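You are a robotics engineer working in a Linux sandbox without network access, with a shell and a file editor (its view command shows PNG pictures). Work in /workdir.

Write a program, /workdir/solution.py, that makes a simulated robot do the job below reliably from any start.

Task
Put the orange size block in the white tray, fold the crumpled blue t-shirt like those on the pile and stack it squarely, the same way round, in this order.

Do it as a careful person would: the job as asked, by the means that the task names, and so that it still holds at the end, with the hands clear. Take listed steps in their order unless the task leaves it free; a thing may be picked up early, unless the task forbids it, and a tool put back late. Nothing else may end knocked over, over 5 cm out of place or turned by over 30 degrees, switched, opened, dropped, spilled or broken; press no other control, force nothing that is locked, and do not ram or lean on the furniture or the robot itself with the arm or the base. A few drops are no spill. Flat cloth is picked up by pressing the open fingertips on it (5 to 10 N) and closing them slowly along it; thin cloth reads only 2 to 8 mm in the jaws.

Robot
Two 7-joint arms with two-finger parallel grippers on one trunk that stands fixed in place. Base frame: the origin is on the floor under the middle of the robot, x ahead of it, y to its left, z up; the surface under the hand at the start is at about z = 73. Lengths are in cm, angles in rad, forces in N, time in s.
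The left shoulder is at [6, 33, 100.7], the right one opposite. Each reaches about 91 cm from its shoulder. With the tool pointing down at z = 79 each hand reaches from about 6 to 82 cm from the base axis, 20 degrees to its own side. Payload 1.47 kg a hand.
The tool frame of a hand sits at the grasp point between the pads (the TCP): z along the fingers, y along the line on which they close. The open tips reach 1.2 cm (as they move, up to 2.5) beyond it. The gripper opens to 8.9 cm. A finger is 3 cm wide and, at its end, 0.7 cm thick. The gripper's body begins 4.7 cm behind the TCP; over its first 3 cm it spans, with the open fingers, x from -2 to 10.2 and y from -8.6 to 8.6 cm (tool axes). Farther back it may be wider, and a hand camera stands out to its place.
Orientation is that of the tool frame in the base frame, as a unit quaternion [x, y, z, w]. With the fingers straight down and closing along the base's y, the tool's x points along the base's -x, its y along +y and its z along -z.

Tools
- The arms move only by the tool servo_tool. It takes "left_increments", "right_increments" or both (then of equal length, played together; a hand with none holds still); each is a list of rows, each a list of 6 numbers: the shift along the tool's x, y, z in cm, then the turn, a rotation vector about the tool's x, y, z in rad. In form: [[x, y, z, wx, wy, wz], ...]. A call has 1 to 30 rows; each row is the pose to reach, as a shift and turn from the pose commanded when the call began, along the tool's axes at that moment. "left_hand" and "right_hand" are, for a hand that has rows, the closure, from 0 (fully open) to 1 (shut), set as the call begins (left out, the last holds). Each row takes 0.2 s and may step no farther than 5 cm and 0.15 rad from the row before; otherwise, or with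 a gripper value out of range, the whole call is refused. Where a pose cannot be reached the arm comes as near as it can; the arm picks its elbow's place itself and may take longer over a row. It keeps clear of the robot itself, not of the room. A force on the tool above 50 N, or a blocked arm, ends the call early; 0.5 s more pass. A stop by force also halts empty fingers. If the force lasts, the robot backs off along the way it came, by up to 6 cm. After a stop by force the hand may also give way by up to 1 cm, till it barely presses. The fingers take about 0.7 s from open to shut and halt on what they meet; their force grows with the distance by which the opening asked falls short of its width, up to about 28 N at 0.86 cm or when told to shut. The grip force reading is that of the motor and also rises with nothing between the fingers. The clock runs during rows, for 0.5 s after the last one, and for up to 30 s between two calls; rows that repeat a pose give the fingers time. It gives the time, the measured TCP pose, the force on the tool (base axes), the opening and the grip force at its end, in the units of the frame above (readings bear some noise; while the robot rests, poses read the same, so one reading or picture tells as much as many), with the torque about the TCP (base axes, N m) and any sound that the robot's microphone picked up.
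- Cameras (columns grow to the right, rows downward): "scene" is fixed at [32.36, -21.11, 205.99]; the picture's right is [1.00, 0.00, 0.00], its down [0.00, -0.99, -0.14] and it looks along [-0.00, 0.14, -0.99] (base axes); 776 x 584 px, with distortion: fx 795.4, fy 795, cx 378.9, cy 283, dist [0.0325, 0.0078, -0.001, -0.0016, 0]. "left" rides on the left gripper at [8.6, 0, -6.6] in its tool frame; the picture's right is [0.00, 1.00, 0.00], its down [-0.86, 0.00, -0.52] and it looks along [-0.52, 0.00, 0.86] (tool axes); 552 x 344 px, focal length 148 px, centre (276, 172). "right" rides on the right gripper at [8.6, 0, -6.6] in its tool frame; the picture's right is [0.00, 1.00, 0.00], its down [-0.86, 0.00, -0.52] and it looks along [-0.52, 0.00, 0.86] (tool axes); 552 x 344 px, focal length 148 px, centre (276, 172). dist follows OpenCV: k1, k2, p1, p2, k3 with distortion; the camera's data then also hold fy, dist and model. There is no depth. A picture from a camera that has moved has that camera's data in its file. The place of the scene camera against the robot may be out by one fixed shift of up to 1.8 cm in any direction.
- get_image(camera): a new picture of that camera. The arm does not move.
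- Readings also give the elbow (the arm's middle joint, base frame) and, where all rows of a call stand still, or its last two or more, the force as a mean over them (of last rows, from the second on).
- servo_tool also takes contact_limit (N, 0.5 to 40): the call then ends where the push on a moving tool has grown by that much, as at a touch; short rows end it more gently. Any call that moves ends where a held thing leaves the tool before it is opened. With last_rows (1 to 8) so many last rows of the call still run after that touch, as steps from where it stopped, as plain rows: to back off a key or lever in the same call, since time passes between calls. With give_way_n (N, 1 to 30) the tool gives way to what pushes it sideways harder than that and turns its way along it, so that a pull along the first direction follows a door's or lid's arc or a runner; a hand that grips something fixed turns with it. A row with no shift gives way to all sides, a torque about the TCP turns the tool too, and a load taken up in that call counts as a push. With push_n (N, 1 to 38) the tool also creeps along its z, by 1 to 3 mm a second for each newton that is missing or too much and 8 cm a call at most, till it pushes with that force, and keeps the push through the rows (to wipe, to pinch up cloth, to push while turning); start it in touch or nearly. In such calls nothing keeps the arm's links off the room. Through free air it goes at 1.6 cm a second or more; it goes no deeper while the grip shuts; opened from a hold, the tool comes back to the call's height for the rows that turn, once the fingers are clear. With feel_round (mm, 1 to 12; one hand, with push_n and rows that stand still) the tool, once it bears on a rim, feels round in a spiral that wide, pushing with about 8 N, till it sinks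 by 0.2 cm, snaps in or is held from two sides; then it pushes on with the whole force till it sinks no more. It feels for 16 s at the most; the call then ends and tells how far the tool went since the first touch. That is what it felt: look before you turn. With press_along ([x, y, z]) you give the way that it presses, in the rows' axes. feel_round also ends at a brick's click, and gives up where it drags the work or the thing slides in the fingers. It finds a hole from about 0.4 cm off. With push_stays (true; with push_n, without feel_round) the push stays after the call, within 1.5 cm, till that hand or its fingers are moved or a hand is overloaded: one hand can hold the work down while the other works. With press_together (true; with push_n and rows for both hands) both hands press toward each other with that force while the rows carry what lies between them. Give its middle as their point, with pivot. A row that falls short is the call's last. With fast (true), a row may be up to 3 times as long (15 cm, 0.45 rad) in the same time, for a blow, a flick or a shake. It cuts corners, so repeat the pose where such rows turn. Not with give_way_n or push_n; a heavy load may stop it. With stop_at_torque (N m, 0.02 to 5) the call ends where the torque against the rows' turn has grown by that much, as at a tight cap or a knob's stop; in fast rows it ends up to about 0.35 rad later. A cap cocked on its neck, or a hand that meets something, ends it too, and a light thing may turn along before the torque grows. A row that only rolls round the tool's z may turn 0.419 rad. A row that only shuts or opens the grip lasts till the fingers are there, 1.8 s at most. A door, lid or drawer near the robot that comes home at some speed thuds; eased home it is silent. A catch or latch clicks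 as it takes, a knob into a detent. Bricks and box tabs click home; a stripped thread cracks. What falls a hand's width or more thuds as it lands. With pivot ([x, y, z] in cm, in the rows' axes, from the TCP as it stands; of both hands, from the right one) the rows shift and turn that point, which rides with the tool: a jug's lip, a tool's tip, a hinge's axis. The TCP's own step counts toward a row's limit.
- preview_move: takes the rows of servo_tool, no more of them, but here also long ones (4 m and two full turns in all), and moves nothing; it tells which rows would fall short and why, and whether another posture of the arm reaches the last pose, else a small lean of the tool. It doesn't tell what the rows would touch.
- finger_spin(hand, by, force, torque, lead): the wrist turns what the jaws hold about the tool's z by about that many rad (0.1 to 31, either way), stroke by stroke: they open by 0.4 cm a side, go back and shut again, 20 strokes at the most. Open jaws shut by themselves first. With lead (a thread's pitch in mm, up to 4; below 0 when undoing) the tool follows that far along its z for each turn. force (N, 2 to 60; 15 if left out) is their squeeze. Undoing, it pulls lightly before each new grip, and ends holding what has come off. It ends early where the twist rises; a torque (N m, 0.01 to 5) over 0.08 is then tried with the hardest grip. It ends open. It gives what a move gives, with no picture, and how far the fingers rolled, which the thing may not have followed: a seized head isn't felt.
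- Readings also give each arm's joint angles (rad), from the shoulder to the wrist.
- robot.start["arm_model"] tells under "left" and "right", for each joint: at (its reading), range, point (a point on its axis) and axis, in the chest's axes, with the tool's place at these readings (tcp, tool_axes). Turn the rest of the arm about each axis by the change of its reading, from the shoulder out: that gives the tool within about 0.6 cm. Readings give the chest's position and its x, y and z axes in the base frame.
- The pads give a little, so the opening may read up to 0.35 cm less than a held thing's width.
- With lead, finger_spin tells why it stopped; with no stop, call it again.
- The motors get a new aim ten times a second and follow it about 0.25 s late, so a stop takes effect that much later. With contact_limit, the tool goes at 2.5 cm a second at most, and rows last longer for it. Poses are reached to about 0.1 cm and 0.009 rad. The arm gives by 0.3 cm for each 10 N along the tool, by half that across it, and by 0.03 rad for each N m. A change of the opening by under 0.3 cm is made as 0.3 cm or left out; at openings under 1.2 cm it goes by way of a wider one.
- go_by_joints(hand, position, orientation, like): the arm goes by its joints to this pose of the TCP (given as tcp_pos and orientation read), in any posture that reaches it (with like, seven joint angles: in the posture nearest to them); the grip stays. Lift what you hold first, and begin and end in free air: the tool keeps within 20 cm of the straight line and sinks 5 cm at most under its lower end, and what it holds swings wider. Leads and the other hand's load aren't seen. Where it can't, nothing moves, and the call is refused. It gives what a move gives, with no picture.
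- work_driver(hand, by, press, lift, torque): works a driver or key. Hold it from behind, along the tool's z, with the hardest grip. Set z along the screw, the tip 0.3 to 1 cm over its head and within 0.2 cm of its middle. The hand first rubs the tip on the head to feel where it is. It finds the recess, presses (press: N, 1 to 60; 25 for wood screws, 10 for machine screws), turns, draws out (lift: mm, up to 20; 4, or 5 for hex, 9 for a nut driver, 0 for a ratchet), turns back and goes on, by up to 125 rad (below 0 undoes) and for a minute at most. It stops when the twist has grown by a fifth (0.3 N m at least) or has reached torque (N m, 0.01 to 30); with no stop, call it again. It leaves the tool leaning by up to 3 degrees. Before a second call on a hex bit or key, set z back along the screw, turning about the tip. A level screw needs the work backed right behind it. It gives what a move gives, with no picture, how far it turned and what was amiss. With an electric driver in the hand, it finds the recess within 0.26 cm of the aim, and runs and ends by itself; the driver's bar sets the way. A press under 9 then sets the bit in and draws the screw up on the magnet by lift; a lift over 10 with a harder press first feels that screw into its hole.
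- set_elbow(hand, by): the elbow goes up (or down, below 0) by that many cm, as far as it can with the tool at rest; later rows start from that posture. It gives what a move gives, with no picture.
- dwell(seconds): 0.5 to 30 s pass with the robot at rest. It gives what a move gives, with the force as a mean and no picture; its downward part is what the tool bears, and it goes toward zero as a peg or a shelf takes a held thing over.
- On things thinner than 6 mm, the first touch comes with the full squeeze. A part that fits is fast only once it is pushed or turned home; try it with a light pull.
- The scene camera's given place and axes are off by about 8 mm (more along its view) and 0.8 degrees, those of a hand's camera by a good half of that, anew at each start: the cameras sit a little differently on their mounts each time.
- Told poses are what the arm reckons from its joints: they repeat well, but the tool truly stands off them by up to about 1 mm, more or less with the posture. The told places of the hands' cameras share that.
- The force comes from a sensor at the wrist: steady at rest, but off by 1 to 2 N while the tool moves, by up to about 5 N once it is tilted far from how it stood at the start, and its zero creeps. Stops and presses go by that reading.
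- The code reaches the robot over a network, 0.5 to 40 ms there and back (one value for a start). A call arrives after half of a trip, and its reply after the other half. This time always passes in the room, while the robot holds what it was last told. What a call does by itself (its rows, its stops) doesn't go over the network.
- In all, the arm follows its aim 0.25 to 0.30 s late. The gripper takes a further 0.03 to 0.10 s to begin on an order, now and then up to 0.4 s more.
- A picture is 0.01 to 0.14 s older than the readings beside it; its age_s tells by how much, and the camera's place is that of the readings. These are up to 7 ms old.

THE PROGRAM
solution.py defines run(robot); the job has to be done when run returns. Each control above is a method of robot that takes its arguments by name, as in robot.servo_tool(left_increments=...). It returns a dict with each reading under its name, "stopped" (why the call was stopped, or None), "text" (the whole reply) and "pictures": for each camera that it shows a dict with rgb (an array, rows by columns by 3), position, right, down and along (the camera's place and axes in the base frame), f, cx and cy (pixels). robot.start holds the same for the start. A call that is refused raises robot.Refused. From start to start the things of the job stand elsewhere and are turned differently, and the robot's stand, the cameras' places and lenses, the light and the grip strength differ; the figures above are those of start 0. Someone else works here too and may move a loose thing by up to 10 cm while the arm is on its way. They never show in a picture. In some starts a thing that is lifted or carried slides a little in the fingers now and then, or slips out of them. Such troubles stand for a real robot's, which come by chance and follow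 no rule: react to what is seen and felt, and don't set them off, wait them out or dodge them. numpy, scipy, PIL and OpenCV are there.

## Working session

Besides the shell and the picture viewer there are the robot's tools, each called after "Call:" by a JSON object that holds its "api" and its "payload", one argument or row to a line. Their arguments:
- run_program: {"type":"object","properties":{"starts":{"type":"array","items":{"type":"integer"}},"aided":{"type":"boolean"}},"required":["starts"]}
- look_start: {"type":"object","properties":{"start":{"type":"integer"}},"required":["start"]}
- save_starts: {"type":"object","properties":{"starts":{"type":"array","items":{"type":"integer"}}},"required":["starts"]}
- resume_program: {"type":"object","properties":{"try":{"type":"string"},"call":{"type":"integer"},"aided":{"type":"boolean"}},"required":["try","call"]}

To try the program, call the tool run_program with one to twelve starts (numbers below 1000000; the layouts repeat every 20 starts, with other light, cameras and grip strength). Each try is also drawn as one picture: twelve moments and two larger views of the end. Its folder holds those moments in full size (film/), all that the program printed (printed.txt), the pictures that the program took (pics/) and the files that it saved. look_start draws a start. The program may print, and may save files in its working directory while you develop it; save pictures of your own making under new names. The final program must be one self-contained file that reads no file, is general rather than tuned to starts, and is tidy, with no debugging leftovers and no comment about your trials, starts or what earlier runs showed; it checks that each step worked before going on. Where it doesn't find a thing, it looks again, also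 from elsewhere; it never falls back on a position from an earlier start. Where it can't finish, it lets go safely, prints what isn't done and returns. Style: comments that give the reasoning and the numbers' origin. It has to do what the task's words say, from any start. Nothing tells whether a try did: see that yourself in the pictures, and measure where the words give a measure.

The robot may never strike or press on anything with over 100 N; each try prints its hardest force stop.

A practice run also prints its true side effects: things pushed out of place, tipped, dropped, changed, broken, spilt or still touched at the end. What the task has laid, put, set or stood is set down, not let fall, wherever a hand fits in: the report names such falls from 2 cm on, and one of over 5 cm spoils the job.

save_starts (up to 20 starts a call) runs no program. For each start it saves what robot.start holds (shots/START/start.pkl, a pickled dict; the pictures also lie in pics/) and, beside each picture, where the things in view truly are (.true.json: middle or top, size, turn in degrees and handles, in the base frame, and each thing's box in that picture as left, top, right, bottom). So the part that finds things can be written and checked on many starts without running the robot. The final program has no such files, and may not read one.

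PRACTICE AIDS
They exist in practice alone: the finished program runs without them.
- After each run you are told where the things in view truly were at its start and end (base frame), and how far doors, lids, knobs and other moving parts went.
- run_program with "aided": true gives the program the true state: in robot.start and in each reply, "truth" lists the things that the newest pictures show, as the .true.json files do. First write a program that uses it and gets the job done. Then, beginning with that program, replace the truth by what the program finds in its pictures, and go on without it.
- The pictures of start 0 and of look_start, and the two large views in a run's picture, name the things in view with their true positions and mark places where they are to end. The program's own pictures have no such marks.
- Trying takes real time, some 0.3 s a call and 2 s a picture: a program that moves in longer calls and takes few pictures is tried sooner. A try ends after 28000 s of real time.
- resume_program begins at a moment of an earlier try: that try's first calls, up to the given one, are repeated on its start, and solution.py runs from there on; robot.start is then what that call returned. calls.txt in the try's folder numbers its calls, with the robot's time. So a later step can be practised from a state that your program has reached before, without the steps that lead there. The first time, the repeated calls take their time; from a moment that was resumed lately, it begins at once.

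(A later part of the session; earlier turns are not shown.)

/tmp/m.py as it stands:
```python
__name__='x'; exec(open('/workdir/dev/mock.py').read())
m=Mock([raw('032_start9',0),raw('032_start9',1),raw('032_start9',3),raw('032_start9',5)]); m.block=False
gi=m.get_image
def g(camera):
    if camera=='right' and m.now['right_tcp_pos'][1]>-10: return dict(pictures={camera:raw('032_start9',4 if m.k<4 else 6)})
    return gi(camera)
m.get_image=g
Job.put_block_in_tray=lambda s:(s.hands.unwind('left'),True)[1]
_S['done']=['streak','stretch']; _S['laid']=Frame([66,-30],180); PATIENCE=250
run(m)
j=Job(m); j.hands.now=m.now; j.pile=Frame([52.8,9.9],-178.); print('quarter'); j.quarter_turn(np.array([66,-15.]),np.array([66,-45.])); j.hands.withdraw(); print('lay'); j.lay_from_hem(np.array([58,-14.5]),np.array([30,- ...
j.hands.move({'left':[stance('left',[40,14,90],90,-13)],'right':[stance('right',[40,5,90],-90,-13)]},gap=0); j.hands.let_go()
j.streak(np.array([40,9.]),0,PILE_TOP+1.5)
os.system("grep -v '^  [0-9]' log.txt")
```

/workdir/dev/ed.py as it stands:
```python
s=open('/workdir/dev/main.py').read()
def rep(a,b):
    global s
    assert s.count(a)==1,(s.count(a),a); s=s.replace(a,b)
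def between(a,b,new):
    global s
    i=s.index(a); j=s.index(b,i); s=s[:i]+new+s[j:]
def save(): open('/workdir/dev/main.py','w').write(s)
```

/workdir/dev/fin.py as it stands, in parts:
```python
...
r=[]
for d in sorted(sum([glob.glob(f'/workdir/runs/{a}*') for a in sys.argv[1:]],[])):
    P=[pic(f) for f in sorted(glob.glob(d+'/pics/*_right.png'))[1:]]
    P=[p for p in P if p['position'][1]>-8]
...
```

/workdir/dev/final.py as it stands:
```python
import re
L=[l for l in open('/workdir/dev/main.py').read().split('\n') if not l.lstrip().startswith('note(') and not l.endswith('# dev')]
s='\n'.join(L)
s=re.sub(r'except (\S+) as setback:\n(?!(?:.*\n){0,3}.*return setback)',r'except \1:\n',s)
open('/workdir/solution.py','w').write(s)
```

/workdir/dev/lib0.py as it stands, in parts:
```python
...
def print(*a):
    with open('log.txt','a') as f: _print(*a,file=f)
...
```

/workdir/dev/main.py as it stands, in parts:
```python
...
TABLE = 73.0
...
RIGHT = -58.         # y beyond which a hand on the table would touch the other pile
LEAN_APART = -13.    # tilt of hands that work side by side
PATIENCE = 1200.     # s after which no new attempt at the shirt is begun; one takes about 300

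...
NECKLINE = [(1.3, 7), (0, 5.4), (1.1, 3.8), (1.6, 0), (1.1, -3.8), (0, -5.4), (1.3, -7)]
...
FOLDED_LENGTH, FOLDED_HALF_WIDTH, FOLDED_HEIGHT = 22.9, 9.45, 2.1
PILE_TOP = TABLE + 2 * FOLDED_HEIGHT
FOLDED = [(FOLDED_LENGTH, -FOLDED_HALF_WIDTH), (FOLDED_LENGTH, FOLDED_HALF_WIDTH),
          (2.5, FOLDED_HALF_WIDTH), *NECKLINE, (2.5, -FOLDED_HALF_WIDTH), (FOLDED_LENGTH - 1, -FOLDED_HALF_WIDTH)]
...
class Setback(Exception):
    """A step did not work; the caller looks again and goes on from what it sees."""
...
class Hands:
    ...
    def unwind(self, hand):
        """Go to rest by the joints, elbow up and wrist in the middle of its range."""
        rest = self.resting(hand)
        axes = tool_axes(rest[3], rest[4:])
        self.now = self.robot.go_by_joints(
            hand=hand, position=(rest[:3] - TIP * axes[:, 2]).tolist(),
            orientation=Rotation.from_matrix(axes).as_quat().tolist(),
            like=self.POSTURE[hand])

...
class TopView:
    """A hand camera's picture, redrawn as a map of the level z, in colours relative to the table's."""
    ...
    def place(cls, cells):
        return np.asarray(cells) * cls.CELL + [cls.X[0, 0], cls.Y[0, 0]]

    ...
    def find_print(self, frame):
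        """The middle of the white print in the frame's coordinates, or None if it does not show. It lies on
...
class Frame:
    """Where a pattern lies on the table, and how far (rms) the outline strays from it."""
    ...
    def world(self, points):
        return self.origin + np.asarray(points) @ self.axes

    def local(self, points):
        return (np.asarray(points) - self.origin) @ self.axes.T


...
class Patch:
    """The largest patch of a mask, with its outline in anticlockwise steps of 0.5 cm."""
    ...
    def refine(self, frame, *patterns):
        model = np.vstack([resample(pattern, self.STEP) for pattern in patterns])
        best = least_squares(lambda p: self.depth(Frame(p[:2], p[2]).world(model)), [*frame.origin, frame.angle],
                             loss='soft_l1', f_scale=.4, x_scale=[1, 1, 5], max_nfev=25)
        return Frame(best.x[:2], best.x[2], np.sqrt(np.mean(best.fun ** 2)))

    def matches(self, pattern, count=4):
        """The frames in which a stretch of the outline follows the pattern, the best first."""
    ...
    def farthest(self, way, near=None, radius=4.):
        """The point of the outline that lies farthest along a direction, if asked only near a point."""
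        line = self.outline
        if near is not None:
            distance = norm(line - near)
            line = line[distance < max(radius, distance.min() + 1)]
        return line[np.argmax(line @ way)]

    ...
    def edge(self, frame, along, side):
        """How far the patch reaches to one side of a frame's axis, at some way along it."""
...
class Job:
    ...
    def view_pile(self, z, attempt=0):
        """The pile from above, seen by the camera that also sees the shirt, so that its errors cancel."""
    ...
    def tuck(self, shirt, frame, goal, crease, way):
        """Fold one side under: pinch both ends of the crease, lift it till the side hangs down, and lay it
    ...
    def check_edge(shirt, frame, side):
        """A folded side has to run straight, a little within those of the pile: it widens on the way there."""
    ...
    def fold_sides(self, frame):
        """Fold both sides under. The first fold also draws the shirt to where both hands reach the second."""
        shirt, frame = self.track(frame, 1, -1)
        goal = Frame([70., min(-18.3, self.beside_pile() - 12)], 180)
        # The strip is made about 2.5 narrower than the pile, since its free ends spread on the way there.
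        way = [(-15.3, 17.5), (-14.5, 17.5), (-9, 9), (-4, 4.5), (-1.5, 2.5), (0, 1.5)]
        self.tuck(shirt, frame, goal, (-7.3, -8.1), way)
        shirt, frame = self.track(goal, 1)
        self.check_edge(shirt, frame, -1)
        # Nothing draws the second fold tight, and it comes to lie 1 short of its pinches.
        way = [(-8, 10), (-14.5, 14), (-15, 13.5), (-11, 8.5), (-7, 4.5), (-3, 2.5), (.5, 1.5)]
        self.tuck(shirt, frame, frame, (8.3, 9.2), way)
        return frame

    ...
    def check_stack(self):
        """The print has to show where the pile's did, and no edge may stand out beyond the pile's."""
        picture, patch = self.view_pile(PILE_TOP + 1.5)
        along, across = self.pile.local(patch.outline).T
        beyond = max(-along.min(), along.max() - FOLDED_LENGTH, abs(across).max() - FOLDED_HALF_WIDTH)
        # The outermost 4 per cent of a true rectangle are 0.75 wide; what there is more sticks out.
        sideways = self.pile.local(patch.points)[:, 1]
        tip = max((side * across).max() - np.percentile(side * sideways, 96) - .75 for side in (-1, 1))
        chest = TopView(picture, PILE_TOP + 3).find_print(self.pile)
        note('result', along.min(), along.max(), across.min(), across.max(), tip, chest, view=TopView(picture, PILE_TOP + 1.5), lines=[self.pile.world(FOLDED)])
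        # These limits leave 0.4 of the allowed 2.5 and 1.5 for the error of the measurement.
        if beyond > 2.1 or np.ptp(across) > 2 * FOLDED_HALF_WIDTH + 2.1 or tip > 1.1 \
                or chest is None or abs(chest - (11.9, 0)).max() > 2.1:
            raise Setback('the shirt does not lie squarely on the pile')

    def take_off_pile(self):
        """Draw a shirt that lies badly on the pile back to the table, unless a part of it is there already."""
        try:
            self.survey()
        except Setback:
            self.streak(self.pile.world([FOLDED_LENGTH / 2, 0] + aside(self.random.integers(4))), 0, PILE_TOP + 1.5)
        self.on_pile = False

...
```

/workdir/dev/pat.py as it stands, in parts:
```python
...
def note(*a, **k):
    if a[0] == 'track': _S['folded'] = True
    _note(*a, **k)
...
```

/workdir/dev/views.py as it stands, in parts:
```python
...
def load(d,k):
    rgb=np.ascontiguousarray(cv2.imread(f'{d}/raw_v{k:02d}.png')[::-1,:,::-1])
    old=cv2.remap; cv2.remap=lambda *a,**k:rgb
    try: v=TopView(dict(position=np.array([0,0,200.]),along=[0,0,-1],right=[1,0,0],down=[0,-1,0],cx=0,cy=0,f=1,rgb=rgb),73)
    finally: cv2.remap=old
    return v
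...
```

View /workdir/dev/a.png

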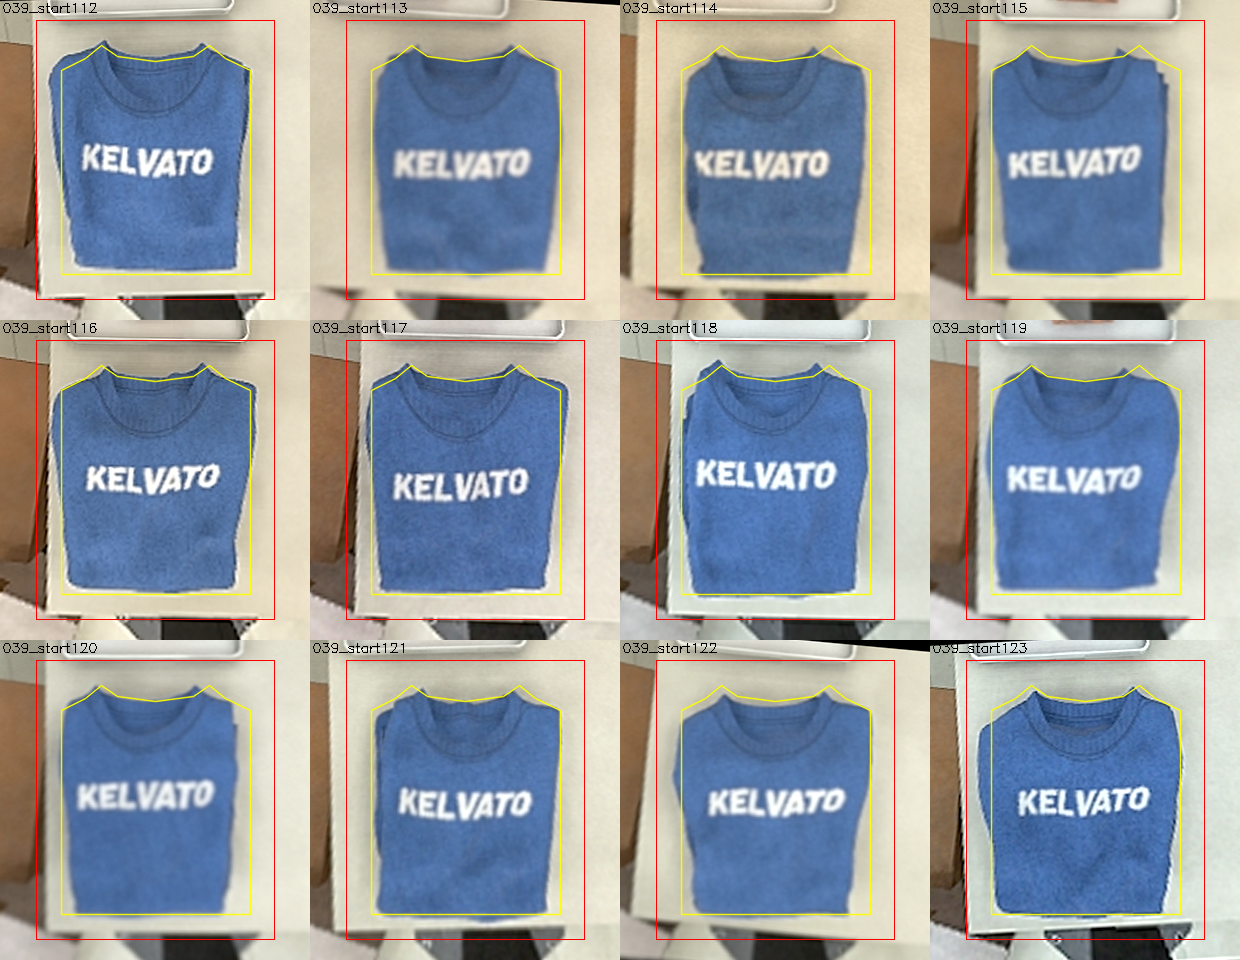

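```bash
cd /workdir; cat > dev/prof.py <<'EOF'
import sys,glob,json,cv2,numpy as np
src=open('/workdir/dev/main.py').read(); M={'note':lambda *a,**k:None,'_S':{}}; exec(src,M)
globals().update({k:v for k,v in M.items() if not k.startswith('__')})
def pic(f):
    j=json.load(open(f[:-4]+'.json')); j['rgb']=np.ascontiguousarray(cv2.imread(f)[...,::-1]); j['position']=np.array(j['position']); j['n']=int(f.split('/')[-1][:3]); return j
rows=[]
for d in sorted(sum([glob.glob(f'/workdir/runs/{a}*') for a in sys.argv[1:]],[])):
    P=[pic(f) for f in sorted(glob.glob(d+'/pics/*_right.png'))[1:]]
    top=[i for i,p in enumerate(P) if p['position'][1]>-8]
    # results: a pile picture that follows (pile picture, one survey)
    for i in top:
        if i>=3 and i-1 not in top and i-2 in top and P[i]['n']-P[i-1]['n']>6 and P[i-1]['n']-P[i-2]['n']<5 and i-2>top[0]+2:
            v=TopView(P[i-2],PILE_TOP-1); pa=Patch(v.cloth&(v.Y>P[i-2]['position'][1]-22),'pile',300)
            fr=[f for f in pa.matches(FOLDED) if abs(f.angle)>135 and f.misfit<1.2][0]
            v=TopView(P[i-1],TABLE+.4); sh=Patch(v.cloth&~((v.X<fr.origin[0]+2)&(v.Y>fr.world([11.45,0])[1]-11.95))&(v.Y>RIGHT),'s',60)
            tip=sh.farthest(np.array([1.,0])); f0=sh.refine(Frame([tip[0],sh.middle[1]],180),NECKLINE); f0=Frame(f0.origin,180)
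            st=np.array([[sh.edge(f0,a,s) for a in(7,22,37)] for s in(-1,1)])
            v=TopView(P[i],PILE_TOP+1.5); pa=Patch(v.cloth&(v.Y>P[i]['position'][1]-22),'pile',300); al,ac=fr.local(pa.outline).T; L=fr.local(pa.points)
            E=np.array([[(s*L[abs(L[:,0]-a)<.3,1]).max()+.12 for a in np.arange(4,21.1,1)] for s in(-1,1)])
            mx=np.array([-ac.min(),ac.max()]); med=np.median(E,1)
            t=max((s*ac).max()-np.percentile(s*L[:,1],96)-.75 for s in(-1,1))
            fill=pa.area/np.ptp(al)/np.ptp(ac)
            print(d.split('/')[-1][:12].ljust(12),'last' if i>=len(P)-2 else '    ','strip',st.sum(0).round(1),'final',E.sum(0)[[1,8,16]].round(1),f'w {mx.sum():.1f} medw {med.sum():.1f} beyond {max(mx.max()-9.45,al.max()-22.9,-al.min()):.1f} max-med',(mx-med).round(1),f'tip {t:.1f} fill {fill:.2f}')
            rows.append([*st.sum(0),*E.sum(0)[[1,8,16]],mx.sum(),med.sum(),*(mx-med),fill,*E[0,[1,8,16]],*E[1,[1,8,16]]])
r=np.array(rows); print(r.mean(0).round(2)); print(r.std(0).round(2)); print(np.corrcoef(r[:,:8].T).round(2))
EOF
python3 dev/prof.py 037 038 039
cat > dev/sheet.py <<'EOF'
import sys,glob,json,cv2,numpy as np
exec(open('/workdir/dev/prof.py').read().split('rows=[]')[0])
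r=[]; cols=14
for a in sys.argv[1:]:
    d='/workdir/runs/'+a.replace('/','_start')
    for f in sorted(glob.glob(d+'/pics/*_right.png'))[1:]:
        p=pic(f); im=TopView(p,TABLE+.4 if p['position'][1]<-8 else PILE_TOP).rgb[...,::-1]
        im=im[70:310,48:260] if p['position'][1]<-8 else im[250:420,48:198]
        im=cv2.resize(np.ascontiguousarray(im[::-1]),(106,120),interpolation=cv2.INTER_AREA); cv2.putText(im,f"{a[-3:]}:{p['n']}",(1,10),0,.36,(0,0,200),1); r.append(im)
    while len(r)%cols: r.append(r[0]*0)
cv2.imwrite('/workdir/dev/a.png',np.vstack([np.hstack(r[i:i+cols]) for i in range(0,len(r),cols)]))
EOF
python3 dev/sheet.py 039/115 039/117 039/119 039/120; python3 -c "
import json,glob
t=json.load(open(glob.glob('/workdir/shots/1/pics/*right.true.json')[0]));print([x for x in (t if isinstance(t,list) else t.get('things',t)) if 't-shirt' in str(x)])"
```

```text
037_start40       strip [17.5 17.  16.2] final [21.  19.5 17.2] w 21.0 medw 19.2 beyond 2.4 max-med [0.2 1.6] tip 1.5 fill 0.84
037_start42       strip [18.  17.4 17. ] final [18.4 18.6 17.6] w 19.0 medw 18.4 beyond 0.6 max-med [0.2 0.3] tip 0.4 fill 0.87
037_start45       strip [17.2 17.  17. ] final [18.3 18.8 17.3] w 18.9 medw 18.6 beyond 0.2 max-med [0.1 0.3] tip 0.5 fill 0.89
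037_start46       strip [15.  15.8 16. ] final [17.3 16.8 16. ] w 17.1 medw 16.6 beyond 1.0 max-med [0.2 0.3] tip 0.3 fill 0.90
037_start49       strip [18.  17.8 17.4] final [19.8 19.  17.5] w 20.1 medw 18.8 beyond 1.4 max-med [0.3 1.1] tip 1.0 fill 0.85
037_start50       strip [16.3 16.5 16.8] final [19.5 18.5 16.5] w 19.6 medw 18.4 beyond 0.8 max-med [0.4 0.8] tip 0.9 fill 0.87
037_start54       strip [17.2 17.  16.5] final [20.3 18.8 17. ] w 20.0 medw 18.7 beyond 2.0 max-med [0.  1.4] tip 1.3 fill 0.85
037_start55       strip [16.5 16.8 16.8] final [19.  18.7 17.2] w 19.0 medw 18.6 beyond 0.2 max-med [0.3 0.2] tip 0.4 fill 0.90
037_start57       strip [17.  17.  16.8] final [19.2 19.  17. ] w 19.2 medw 18.7 beyond 0.4 max-med [0.2 0.4] tip 0.6 fill 0.89
037_start59       strip [16.5 17.5 17.2] final [19.3 18.8 17. ] w 19.3 medw 18.5 beyond 1.0 max-med [0.1 0.7] tip 0.9 fill 0.88
038_start100 last strip [15.5 16.2 16.8] final [18.2 18.7 16.7] w 18.8 medw 18.0 beyond 1.3 max-med [0.5 0.3] tip 0.7 fill 0.86
038_start101 last strip [16.2 16.5 16.5] final [18.5 18.  16.8] w 19.0 medw 17.8 beyond 0.8 max-med [0.6 0.5] tip 0.6 fill 0.87
038_start102 last strip [17.5 17.2 16.5] final [18.7 18.6 17.6] w 19.5 medw 18.3 beyond 1.0 max-med [0.5 0.7] tip 0.7 fill 0.87
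038_start103 last strip [16. 16. 16.] final [19.3 19.5 16.3] w 20.3 medw 18.8 beyond 1.1 max-med [0.9 0.6] tip 1.0 fill 0.85
038_start104 last strip [15.2 15.2 15.8] final [18.2 18.  15.5] w 18.4 medw 17.5 beyond 0.5 max-med [0.6 0.3] tip 0.7 fill 0.87
038_start105 last strip [17.5 17.8 16.8] final [18.3 18.5 17.8] w 18.8 medw 18.1 beyond 0.4 max-med [0.5 0.1] tip 0.5 fill 0.90
038_start106 last strip [15.9 16.8 17.2] final [17.8 18.  17. ] w 18.6 medw 17.8 beyond 0.8 max-med [0.5 0.3] tip 0.6 fill 0.88
038_start107      strip [16.  15.8 16. ] final [18.7 20.  16.2] w 21.3 medw 18.6 beyond 1.3 max-med [0.9 1.7] tip 1.5 fill 0.80
038_start107 last strip [16.1 16.5 16.8] final [18.5 19.2 16.5] w 19.7 medw 18.4 beyond 1.5 max-med [0.9 0.3] tip 1.1 fill 0.85
038_start108 last strip [19.  18.2 17.2] final [19.5 20.1 18.1] w 20.7 medw 19.4 beyond 1.5 max-med [0.9 0.4] tip 1.0 fill 0.86
038_start109 last strip [15.2 15.5 17.2] final [18.3 18.8 16.8] w 19.2 medw 18.2 beyond 1.3 max-med [0.5 0.4] tip 0.7 fill 0.85
038_start110 last strip [16.8 16.8 16.8] final [18.8 19.3 17.5] w 19.9 medw 18.4 beyond 1.0 max-med [0.5 0.9] tip 1.0 fill 0.86
038_start111 last strip [16.8 16.5 16. ] final [18.8 18.3 16.8] w 19.1 medw 17.9 beyond 1.3 max-med [0.2 1. ] tip 1.1 fill 0.86
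039_start112 last strip [15.2 15.8 16.5] final [19.7 18.5 16.5] w 19.7 medw 18.3 beyond 0.7 max-med [0.6 0.9] tip 0.8 fill 0.85
039_start113 last strip [18.2 16.5 15.8] final [18.  18.5 16.6] w 18.6 medw 17.9 beyond 0.3 max-med [0.4 0.3] tip 0.4 fill 0.88
039_start114 last strip [15.5 15.  16.5] final [18.  17.8 15.5] w 18.1 medw 17.6 beyond 0.7 max-med [0.2 0.2] tip 0.4 fill 0.87
039_start115 last strip [14.5 15.2 16.2] final [17.8 16.5 15.5] w 17.6 medw 16.5 beyond 0.1 max-med [0.7 0.3] tip 0.5 fill 0.88
039_start116 last strip [17.2 16.8 16. ] final [20.3 19.  17. ] w 20.1 medw 18.9 beyond 0.8 max-med [0.5 0.7] tip 0.8 fill 0.86
039_start117      strip [17.5 17.5 17.4] final [21.3 19.8 17. ] w 21.1 medw 19.5 beyond 1.3 max-med [0.8 0.8] tip 1.0 fill 0.84
039_start117 last strip [16.8 17.2 17.2] final [20.  18.5 17. ] w 19.9 medw 18.4 beyond 1.0 max-med [0.5 1. ] tip 0.9 fill 0.86
039_start118 last strip [15.8 17.  16.8] final [17.8 18.5 16.8] w 18.6 medw 18.1 beyond 0.5 max-med [0.1 0.5] tip 0.6 fill 0.87
039_start119 last strip [17.  16.  15.5] final [18.5 18.2 16.2] w 19.3 medw 17.8 beyond 0.5 max-med [0.5 0.9] tip 1.0 fill 0.85
039_start120      strip [16.5 17.  16. ] final [18.  18.2 16.5] w 19.2 medw 17.9 beyond 0.6 max-med [1.1 0.3] tip 1.1 fill 0.86
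039_start120 last strip [15.2 15.5 15. ] final [17.5 17.  15.7] w 17.7 medw 16.8 beyond 0.4 max-med [0.5 0.4] tip 0.5 fill 0.88
039_start121 last strip [16.5 17.2 17.2] final [18.5 18.  16.8] w 18.3 medw 17.8 beyond 0.9 max-med [0.  0.5] tip 0.6 fill 0.89
039_start122 last strip [16.4 15.8 15.8] final [19.4 18.6 16.1] w 19.8 medw 18.1 beyond 0.5 max-med [0.9 0.8] tip 1.0 fill 0.84
039_start123 last strip [17.5 18.  17.2] final [19.8 19.5 17.3] w 20.3 medw 19.3 beyond 0.8 max-med [0.5 0.5] tip 0.9 fill 0.85
[16.56 16.63 16.55 18.86 18.6  16.77 19.32 18.24  0.47  0.62  0.86  9.26
  9.37  8.52  9.6   9.22  8.25]
[1.01 0.81 0.6  0.94 0.78 0.63 0.94 0.67 0.28 0.39 0.02 0.57 0.61 0.47
 0.79 0.53 0.38]
[[1.   0.8  0.3  0.49 0.6  0.77 0.53 0.69]
 [0.8  1.   0.63 0.44 0.52 0.88 0.43 0.65]
 [0.3  0.63 1.   0.3  0.38 0.63 0.25 0.5 ]
 [0.49 0.44 0.3  1.   0.65 0.4  0.83 0.8 ]
 [0.6  0.52 0.38 0.65 1.   0.59 0.9  0.94]
 [0.77 0.88 0.63 0.4  0.59 1.   0.47 0.68]
 [0.53 0.43 0.25 0.83 0.9  0.47 1.   0.88]
 [0.69 0.65 0.5  0.8  0.94 0.68 0.88 1.  ]]
[{'name': 'blue t-shirt', 'centre': [47.5, -31.4, 76.2], 'corners': [[59.0, -34.4, 73.3], [47.6, -22.2, 73.6], [36.9, -29.7, 73.4], [47.8, -43.4, 73.5]], 'top_z': 83.9, 'own_corners': [[48.5, -27.1, 73.1], [50.4, -32.0, 73.2], [48.7, -42.7, 73.1], [42.1, -27.6, 73.1]], 'lies_open': 0.19, 'neck': [47.3, -34.9, 77.3], 'box': [251, 100, 324, 175]}, {'name': 'folded blue t-shirt', 'centre': [39.1, 7.7, 76.1], 'size': [18.9, 22.9, 2.1], 'yaw': -91.0, 'tilt': 0, 'foot_top_z': [75.1, 77.2], 'box': [398, 55, 522, 152]}, {'name': 'folded blue t-shirt', 'centre': [39.0, 6.7, 74.0], 'size': [18.9, 22.9, 2.1], 'yaw': -94.0, 'tilt': 0, 'foot_top_z': [72.8, 75.2], 'box': [391, 52, 489, 146]}]
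```

View /workdir/dev/a.png

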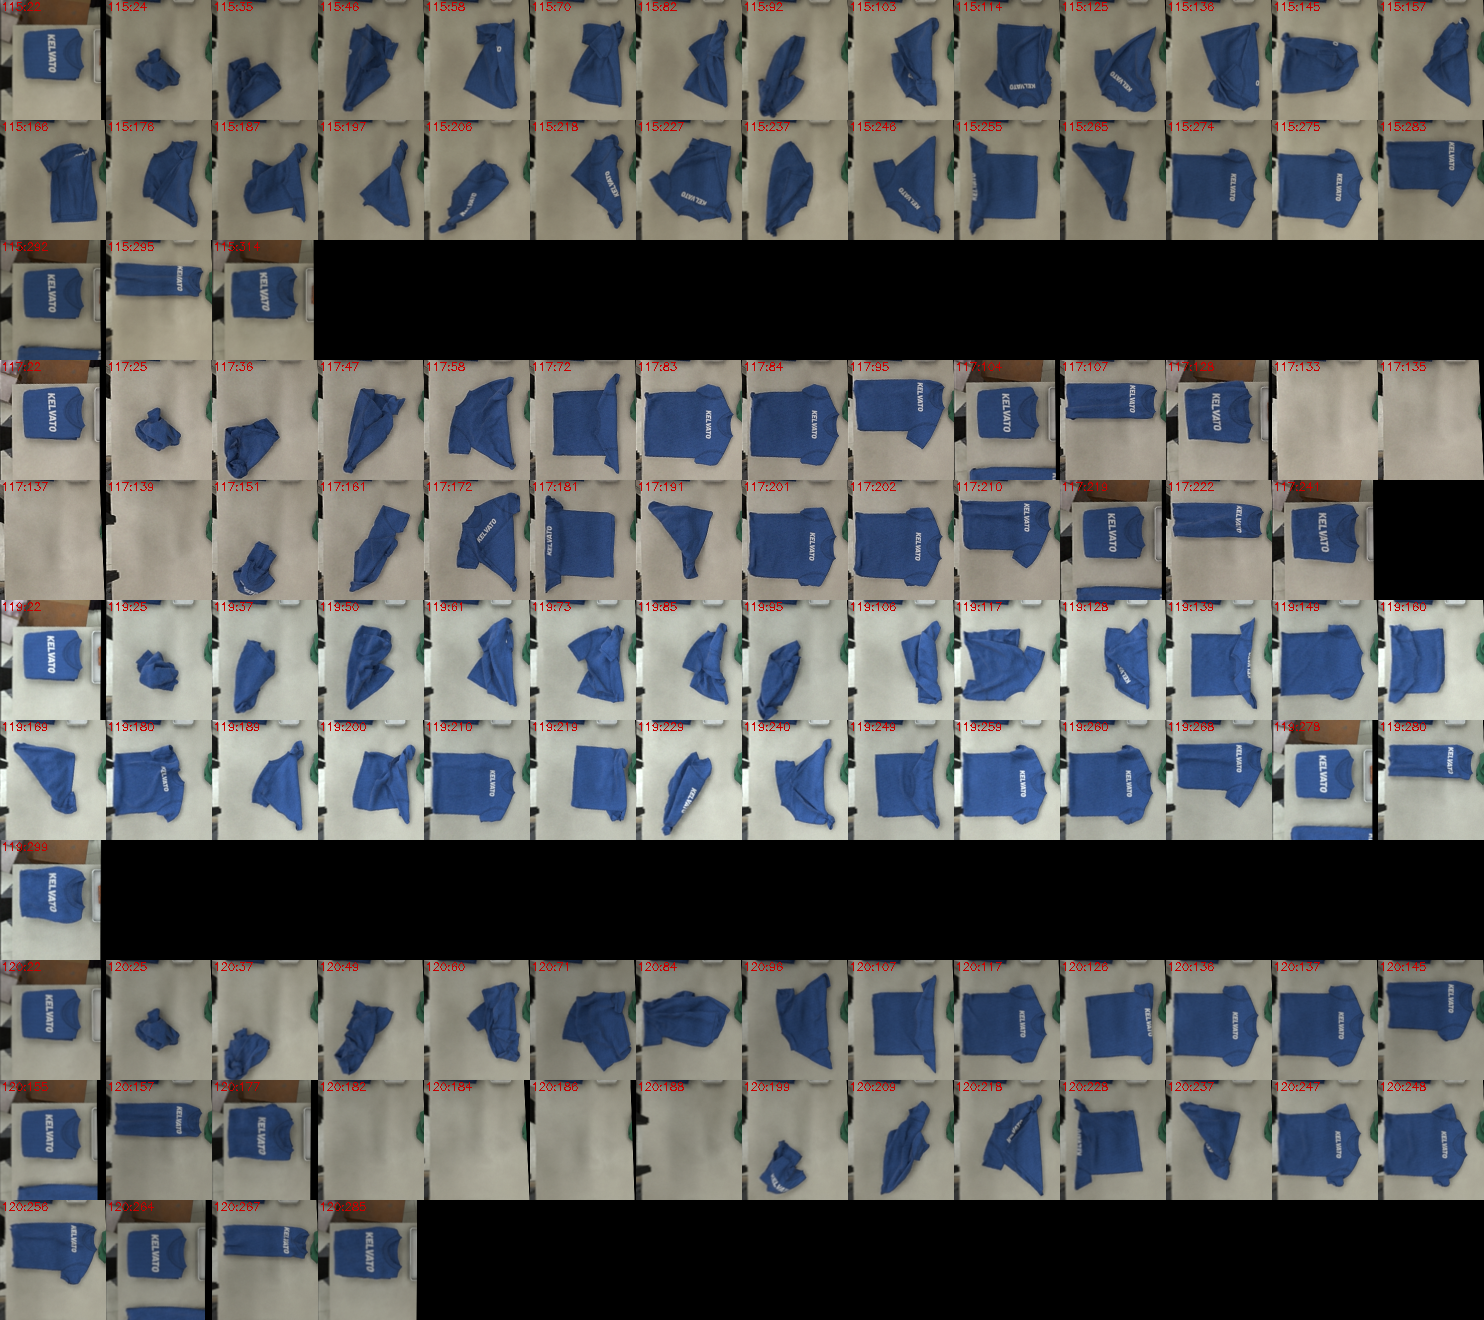

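```bash
cd /workdir; cat > /tmp/w.py <<'EOF'
import sys,glob,numpy as np
exec(open('/workdir/dev/prof.py').read().split('rows=[]')[0])
rows=[]
for d in sorted(sum([glob.glob(f'/workdir/runs/{a}*') for a in sys.argv[1:]],[])):
    P=[pic(f) for f in sorted(glob.glob(d+'/pics/*_right.png'))[1:]]
    top=[i for i,p in enumerate(P) if p['position'][1]>-8]
    v=TopView(P[top[0]],PILE_TOP-1); pa=Patch(v.cloth&(v.Y>-18),'pile',300)
    fr=[f for f in pa.matches(FOLDED) if abs(f.angle)>135 and f.misfit<1.2][0]; bp=fr.world([11.45,0])[1]-11.95
    def sv(p):
        v=TopView(p,TABLE+.4); return Patch(v.cloth&~((v.X<fr.origin[0]+2)&(v.Y>bp))&(v.Y>RIGHT),'s',60)
    for i in top:
        if i>top[0]+2 and i+1<len(P) and i+1 not in top and i-1 not in top and P[i+1]['n']-P[i]['n']<5 and P[i]['n']-P[i-1]['n']>6:
            try: a,b=sv(P[i-1]),sv(P[i+1])
            except Setback: continue
            f=a.refine(Frame([70,min(-18.3,bp-12)],180),NECKLINE,[(24,16.25),(40,16.25)])
            g=Frame(b.refine(f,NECKLINE).origin,f.angle)
            e=lambda s,f,side:np.array([s.edge(f,x,side) for x in range(6,41,3)])
            l0,l1,r1=e(a,f,-1),e(b,g,-1),e(b,g,1)
            q=lambda e:[e[:3].mean(),e[4:7].mean(),e[8:11].mean()]
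            rows.append([*q(l0),*q(l1+r1),*q(l1),*q(r1)]); print(d[-12:],np.round(rows[-1],1))
r=np.array(rows); print(r.mean(0).round(2),r.std(0).round(2),sep='\n')
for k in range(3):
    s=np.polyfit(r[:,k],r[:,3+k],1); print(k,s.round(2),'resid',np.std(r[:,3+k]-np.polyval(s,r[:,k])).round(2),'slope1',np.std(r[:,3+k]-r[:,k]).round(2),np.mean(r[:,3+k]-r[:,k]).round(2))
EOF
python3 /tmp/w.py 038 039
```

```text
039_start112 [ 7.8  7.6  7.3 15.3 15.8 16.2  7.1  7.5  7.7  8.1  8.2  8.5]
039_start113 [ 7.6  7.7  7.6 18.  16.3 16.1  8.6  8.6  8.5  9.4  7.7  7.6]
039_start114 [ 6.3  5.4  6.2 15.4 15.1 16.   7.2  6.8  7.3  8.3  8.3  8.8]
039_start115 [ 8.   7.7  7.5 14.7 15.2 16.2  7.8  8.1  8.8  6.9  7.1  7.4]
039_start116 [ 8.4  7.7  7.2 17.2 16.8 16.1  9.6  9.3  8.8  7.6  7.5  7.3]
039_start117 [ 8.9  9.4  9.3 17.4 17.6 17.5  8.9  9.4  9.4  8.5  8.2  8.1]
039_start117 [ 8.5  8.   7.9 16.7 17.1 17.4  9.2  9.6  9.7  7.6  7.5  7.7]
039_start118 [ 7.2  6.9  6.7 15.9 16.9 17.2  8.7  9.4  9.7  7.2  7.4  7.5]
039_start119 [ 7.6  6.9  6.1 16.7 16.1 15.8  8.9  8.5  8.   7.8  7.7  7.8]
039_start120 [ 8.4  7.7  6.8 16.7 17.1 16.2  9.   8.8  8.   7.7  8.3  8.2]
039_start120 [ 7.6  7.2  6.7 15.2 15.5 15.3  8.3  8.3  8.   7.   7.2  7.3]
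039_start121 [ 7.9  7.8  8.  16.6 17.1 17.3  8.5  8.8  8.9  8.1  8.3  8.4]
039_start122 [ 8.3  7.5  7.4 16.6 15.6 15.8  8.4  8.5  9.   8.3  7.1  6.8]
039_start123 [ 8.5  8.4  8.  17.6 17.8 17.7  9.9 10.   9.9  7.8  7.7  7.7]
[ 7.93  7.58  7.34 16.44 16.43 16.49  8.57  8.7   8.69  7.88  7.73  7.79]
[0.65 0.84 0.81 0.95 0.85 0.74 0.77 0.82 0.79 0.64 0.44 0.52]
0 [ 0.74 10.6 ] resid 0.82 slope1 0.84 8.52
1 [ 0.68 11.27] resid 0.62 slope1 0.68 8.85
2 [ 0.59 12.18] resid 0.57 slope1 0.66 9.14
```

```bash
cd /workdir; cat > /tmp/w2.py <<'EOF'
import glob,ast,numpy as np
rows=[]
for d in sorted(glob.glob('/workdir/runs/03[678]_*')):
    E=[(int(l.split(' edge ')[1].split()[0]),np.array(ast.literal_eval(l[l.index('['):]))) for l in open(d+'/log.txt') if l.startswith('##') and ' edge ' in l]
    for i in range(len(E)-2):
        if [e[0] for e in E[i:i+3]]==[-1,-1,1]:
            q=lambda e:[e[:3].mean(),e[4:7].mean(),e[8:11].mean()]
            rows.append([int(d.split('/')[-1][:3]),*q(E[i][1]),*q(E[i+1][1]+E[i+2][1])]); print(d[-12:],np.round(rows[-1][1:],1))
r=np.array(rows)
for b in(36,37,38): print(b,r[r[:,0]==b].mean(0).round(2),r[r[:,0]==b].std(0).round(2))
r=r[r[:,0]>36][:,1:]
for k in range(3):
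    s=np.polyfit(r[:,k],r[:,3+k],1); print(k,s.round(2),'std',r[:,3+k].std().round(2),'resid',np.std(r[:,3+k]-np.polyval(s,r[:,k])).round(2))
EOF
python3 /tmp/w2.py
```

```text
/036_start21 [ 8.2  7.9  8.  14.5 14.9 15.7]
/036_start24 [ 7.4  6.9  6.9 15.7 15.8 15.9]
/036_start26 [ 8.2  8.4  8.2 13.7 14.2 15.5]
/036_start27 [ 7.4  7.1  6.5 16.2 16.6 16.6]
/036_start28 [ 8.3  7.9  7.8 14.8 15.6 16.4]
/036_start31 [ 7.7  7.5  7.2 16.2 16.5 16.3]
/036_start32 [ 8.1  7.7  7.2 15.5 16.2 16.5]
/036_start33 [ 7.8  8.1  8.  18.4 17.3 16.8]
/036_start35 [ 6.9  6.9  6.9 16.  16.4 16.3]
/036_start36 [ 7.1  7.4  7.1 16.7 16.5 16.3]
/036_start38 [ 7.4  7.4  7.3 15.3 15.8 15.8]
/037_start40 [ 7.5  7.5  7.3 17.1 16.9 16.5]
/037_start42 [ 7.6  7.4  6.8 17.7 17.1 17.2]
/037_start45 [ 8.3  7.6  7.9 17.  17.1 17.3]
/037_start46 [ 7.4  7.1  6.7 15.1 15.7 16.1]
/037_start49 [ 8.7  8.3  8.1 17.9 17.7 17.4]
/037_start50 [ 7.7  7.8  8.1 16.4 16.6 16.8]
/037_start54 [ 7.   7.1  6.9 17.1 17.1 16.8]
/037_start55 [ 9.2  9.   8.7 16.9 16.9 16.8]
/037_start57 [ 7.8  7.2  7.3 16.9 16.8 16.9]
/037_start59 [ 7.6  8.   7.9 16.5 17.3 17.5]
038_start100 [ 7.2  7.   6.9 15.4 16.2 16.7]
038_start101 [ 7.4  7.2  7.3 16.1 16.5 16.6]
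038_start102 [ 8.2  7.8  7.6 17.5 17.3 16.9]
038_start103 [ 7.   6.9  6.7 16.  16.  16.1]
038_start104 [ 7.6  6.7  6.4 14.8 15.2 15.9]
038_start105 [ 8.4  7.9  7.3 17.5 17.7 17.1]
038_start106 [ 8.1  8.1  7.7 16.1 16.8 17.4]
038_start107 [ 7.6  6.8  6.6 16.  15.7 15.8]
038_start107 [ 7.2  6.7  6.3 16.3 16.5 16.8]
038_start108 [ 8.1  7.9  7.5 18.7 18.2 17.8]
038_start109 [ 8.5  8.4  8.5 16.5 15.3 16.9]
038_start110 [ 7.5  7.1  7.2 16.8 16.6 16.8]
038_start111 [ 7.5  6.9  6.5 16.8 16.6 16.3]
36 [36.    7.68  7.56  7.37 15.72 15.98 16.2 ] [0.   0.47 0.46 0.52 1.18 0.81 0.39]
37 [37.    7.89  7.7   7.57 16.86 16.93 16.92] [0.   0.61 0.58 0.63 0.72 0.5  0.4 ]
38 [38.    7.72  7.35  7.11 16.49 16.52 16.69] [0.   0.47 0.57 0.6  0.96 0.83 0.55]
0 [ 0.69 11.27] std 0.88 resid 0.8
1 [ 0.53 12.75] std 0.74 resid 0.66
2 [ 0.43 13.64] std 0.51 resid 0.42
```

```bash
cd /workdir; for d in runs/037_* runs/036_*; do echo $d $(grep -B1 " result " $d/log.txt | grep -o "'top_z': [0-9.]*" | tr '\n' ' '); done
```

```text
runs/037_start40 'top_z': 81.1 'top_z': 80.9
runs/037_start42 'top_z': 81.3 'top_z': 80.8
runs/037_start43
runs/037_start45 'top_z': 81.1 'top_z': 80.8
runs/037_start46 'top_z': 82.0 'top_z': 81.5
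runs/037_start47
runs/037_start49 'top_z': 81.0 'top_z': 80.9
runs/037_start50 'top_z': 80.7 'top_z': 80.6
runs/037_start54 'top_z': 81.4 'top_z': 81.0
runs/037_start55 'top_z': 81.2 'top_z': 80.6
runs/037_start57 'top_z': 81.4 'top_z': 80.9
runs/037_start59 'top_z': 81.3 'top_z': 81.1
runs/036_start21 'top_z': 80.9
runs/036_start24 'top_z': 81.2
runs/036_start26 'top_z': 82.0
runs/036_start27 'top_z': 81.5
runs/036_start28 'top_z': 80.8
runs/036_start31 'top_z': 81.1
runs/036_start32 'top_z': 81.6
runs/036_start33 'top_z': 82.0
runs/036_start35 'top_z': 81.0
runs/036_start36 'top_z': 81.0
runs/036_start38 'top_z': 81.1
runs/036_start39
```

```bash
cd /workdir/dev; cp main.py main_v8.py; cat > /tmp/e.py <<'EOF'
exec(open('/workdir/dev/ed.py').read())
rep('''        self.check_edge(shirt, frame, -1)
        # Nothing draws the second fold tight, and it comes to lie 1 short of its pinches.
''','''        # The second fold makes up for a part of what the first lacks of 8; the whole would shift the collar.
        lack = np.clip(8 - self.check_edge(shirt, frame, -1).mean(), -1.3, 1.3)
        # Nothing draws it tight, and it comes to lie 1 short of its pinches.
''')
rep("self.tuck(shirt, frame, frame, (8.3, 9.2), way)","self.tuck(shirt, frame, frame, np.array([8.3, 9.2]) + .6 * lack, way)")
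between('''        """The print has to show where the pile's did''',"    def take_off_pile",'''        """The shirt has to be as wide as the pile, keep within its edges and show the print in the same place."""
        picture, patch = self.view_pile(PILE_TOP + 1.5)
        along, across = self.pile.local(patch.outline).T
        reach = np.array([-across.min(), across.max()])
        beyond = max(-along.min(), along.max() - FOLDED_LENGTH, reach.max() - FOLDED_HALF_WIDTH)
        # The outermost 4 per cent of a true rectangle are 0.75 wide; what there is more sticks out of its body.
        body = abs(np.percentile(self.pile.local(patch.points)[:, 1], (4, 96))) + .75
        misfit = max(reach.sum() - 2 * FOLDED_HALF_WIDTH, 2 * FOLDED_HALF_WIDTH - body.sum())
        chest = TopView(picture, PILE_TOP + 3).find_print(self.pile)
        note('result', along.min(), along.max(), reach, body, chest, view=TopView(picture, PILE_TOP + 1.5), lines=[self.pile.world(FOLDED)])
        # The limits are the allowed 2.5 and 1.5, less the error of the measurement. The print's middle is at 11.9.
        if misfit > 2 or beyond > 1.4 or (reach - body).max() > 1.15 or chest is None or abs(chest - (11.9, 0)).max() > 2:
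            raise Setback('the shirt does not lie squarely on the pile')

''')
rep("PATIENCE = 1200.  ","PATIENCE = 1500.  ")
save()
EOF
python3 /tmp/e.py; python3 /tmp/m.py 2>&1 | tail -5; python3 final.py; python3 -m py_compile ../solution.py; diff final_039.py ../solution.py
cat > /tmp/c.py <<'EOF'
import sys,glob
exec(open('/workdir/dev/prof.py').read().split('rows=[]')[0])
for d in sorted(glob.glob('/workdir/runs/03[89]_*')):
    P=[p for p in map(pic,sorted(glob.glob(d+'/pics/*_right.png'))[1:]) if p['position'][1]>-8]
    v=TopView(P[0],PILE_TOP-1); fr=[f for f in Patch(v.cloth&(v.Y>-18),'pile',300).matches(FOLDED) if abs(f.angle)>135 and f.misfit<1.2][0]
    v=TopView(P[-1],PILE_TOP+1.5); j=Job.__new__(Job); j.pile=fr; j.view_pile=lambda z:(P[-1],Patch(v.cloth&(v.Y>-18),'p',300))
    M['note']=lambda *a,**k:print(d[-12:],np.round(a[3],1),np.round(a[4],1),end=' ')
    try: j.check_stack(); print('ok')
    except Setback: print('REJECT')
EOF
python3 /tmp/c.py
```

```text
##  t=93 call=57 real=4 stack gaps 0.30 0.30
## v07 t=121 call=75 real=5 result 0.75 23.80 [8.7, 9.5] [8.3, 8.8] [11.5, -0.2]
END t=123 real=5
quarter
lay
28c28
< PATIENCE = 1200.     # s after which no new attempt at the shirt is begun; one takes about 300
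---
> PATIENCE = 1500.     # s after which no new attempt at the shirt is begun; one takes about 300
837,838c837,839
<         self.check_edge(shirt, frame, -1)
<         # Nothing draws the second fold tight, and it comes to lie 1 short of its pinches.
---
>         # The second fold makes up for a part of what the first lacks of 8; the whole would shift the collar.
>         lack = np.clip(8 - self.check_edge(shirt, frame, -1).mean(), -1.3, 1.3)
>         # Nothing draws it tight, and it comes to lie 1 short of its pinches.
840c841
<         self.tuck(shirt, frame, frame, (8.3, 9.2), way)
---
>         self.tuck(shirt, frame, frame, np.array([8.3, 9.2]) + .6 * lack, way)
887c888
<         """The print has to show where the pile's did, and no edge may stand out beyond the pile's."""
---
>         """The shirt has to be as wide as the pile, keep within its edges and show the print in the same place."""
890,893c891,895
<         beyond = max(-along.min(), along.max() - FOLDED_LENGTH, abs(across).max() - FOLDED_HALF_WIDTH)
<         # The outermost 4 per cent of a true rectangle are 0.75 wide; what there is more sticks out.
<         sideways = self.pile.local(patch.points)[:, 1]
<         tip = max((side * across).max() - np.percentile(side * sideways, 96) - .75 for side in (-1, 1))
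---
>         reach = np.array([-across.min(), across.max()])
>         beyond = max(-along.min(), along.max() - FOLDED_LENGTH, reach.max() - FOLDED_HALF_WIDTH)
>         # The outermost 4 per cent of a true rectangle are 0.75 wide; what there is more sticks out of its body.
>         body = abs(np.percentile(self.pile.local(patch.points)[:, 1], (4, 96))) + .75
>         misfit = max(reach.sum() - 2 * FOLDED_HALF_WIDTH, 2 * FOLDED_HALF_WIDTH - body.sum())
895,897c897,898
<         # These limits leave 0.4 of the allowed 2.5 and 1.5 for the error of the measurement.
<         if beyond > 2.1 or np.ptp(across) > 2 * FOLDED_HALF_WIDTH + 2.1 or tip > 1.1 \
<                 or chest is None or abs(chest - (11.9, 0)).max() > 2.1:
---
>         # The limits are the allowed 2.5 and 1.5, less the error of the measurement. The print's middle is at 11.9.
>         if misfit > 2 or beyond > 1.4 or (reach - body).max() > 1.15 or chest is None or abs(chest - (11.9, 0)).max() > 2:
038_start100 [10.5  8.2] [9.8 7.8] ok
038_start101 [9.5 9.4] [9.  8.8] ok
038_start102 [10.1  9.4] [9.5 8.8] ok
038_start103 [10.7  9.5] [9.7 8.8] ok
038_start104 [10.   8.3] [9.3 8. ] ok
038_start105 [9.8 8.9] [9.4 8.7] ok
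038_start106 [9.9 8.6] [9.4 8.2] ok
038_start107 [11.1  8.6] [10.   8.2] REJECT
038_start108 [11.   9.8] [10.   9.1] REJECT
038_start109 [ 9.2 10. ] [8.5 9.4] ok
038_start110 [10.4  9.5] [9.9 8.5] ok
038_start111 [9.3 9.8] [9.  8.8] ok
039_start112 [10.1  9.6] [9.4 8.9] ok
039_start113 [8.9 9.7] [8.5 9.3] ok
039_start114 [8.9 9.2] [8.4 8.8] ok
039_start115 [9.2 8.3] [8.7 8.1] REJECT
039_start116 [10.  10.1] [9.3 9.3] ok
039_start117 [ 9.5 10.4] [9.  9.4] ok
039_start118 [9.3 9.4] [8.8 8.8] ok
039_start119 [9.6 9.7] [9.1 8.7] ok
039_start120 [9.3 8.4] [8.8 7.9] REJECT
039_start121 [8.7 9.7] [8.6 9.1] ok
039_start122 [9.9 9.8] [8.9 9. ] ok
039_start123 [10.5  9.8] [9.6 9.1] ok
```

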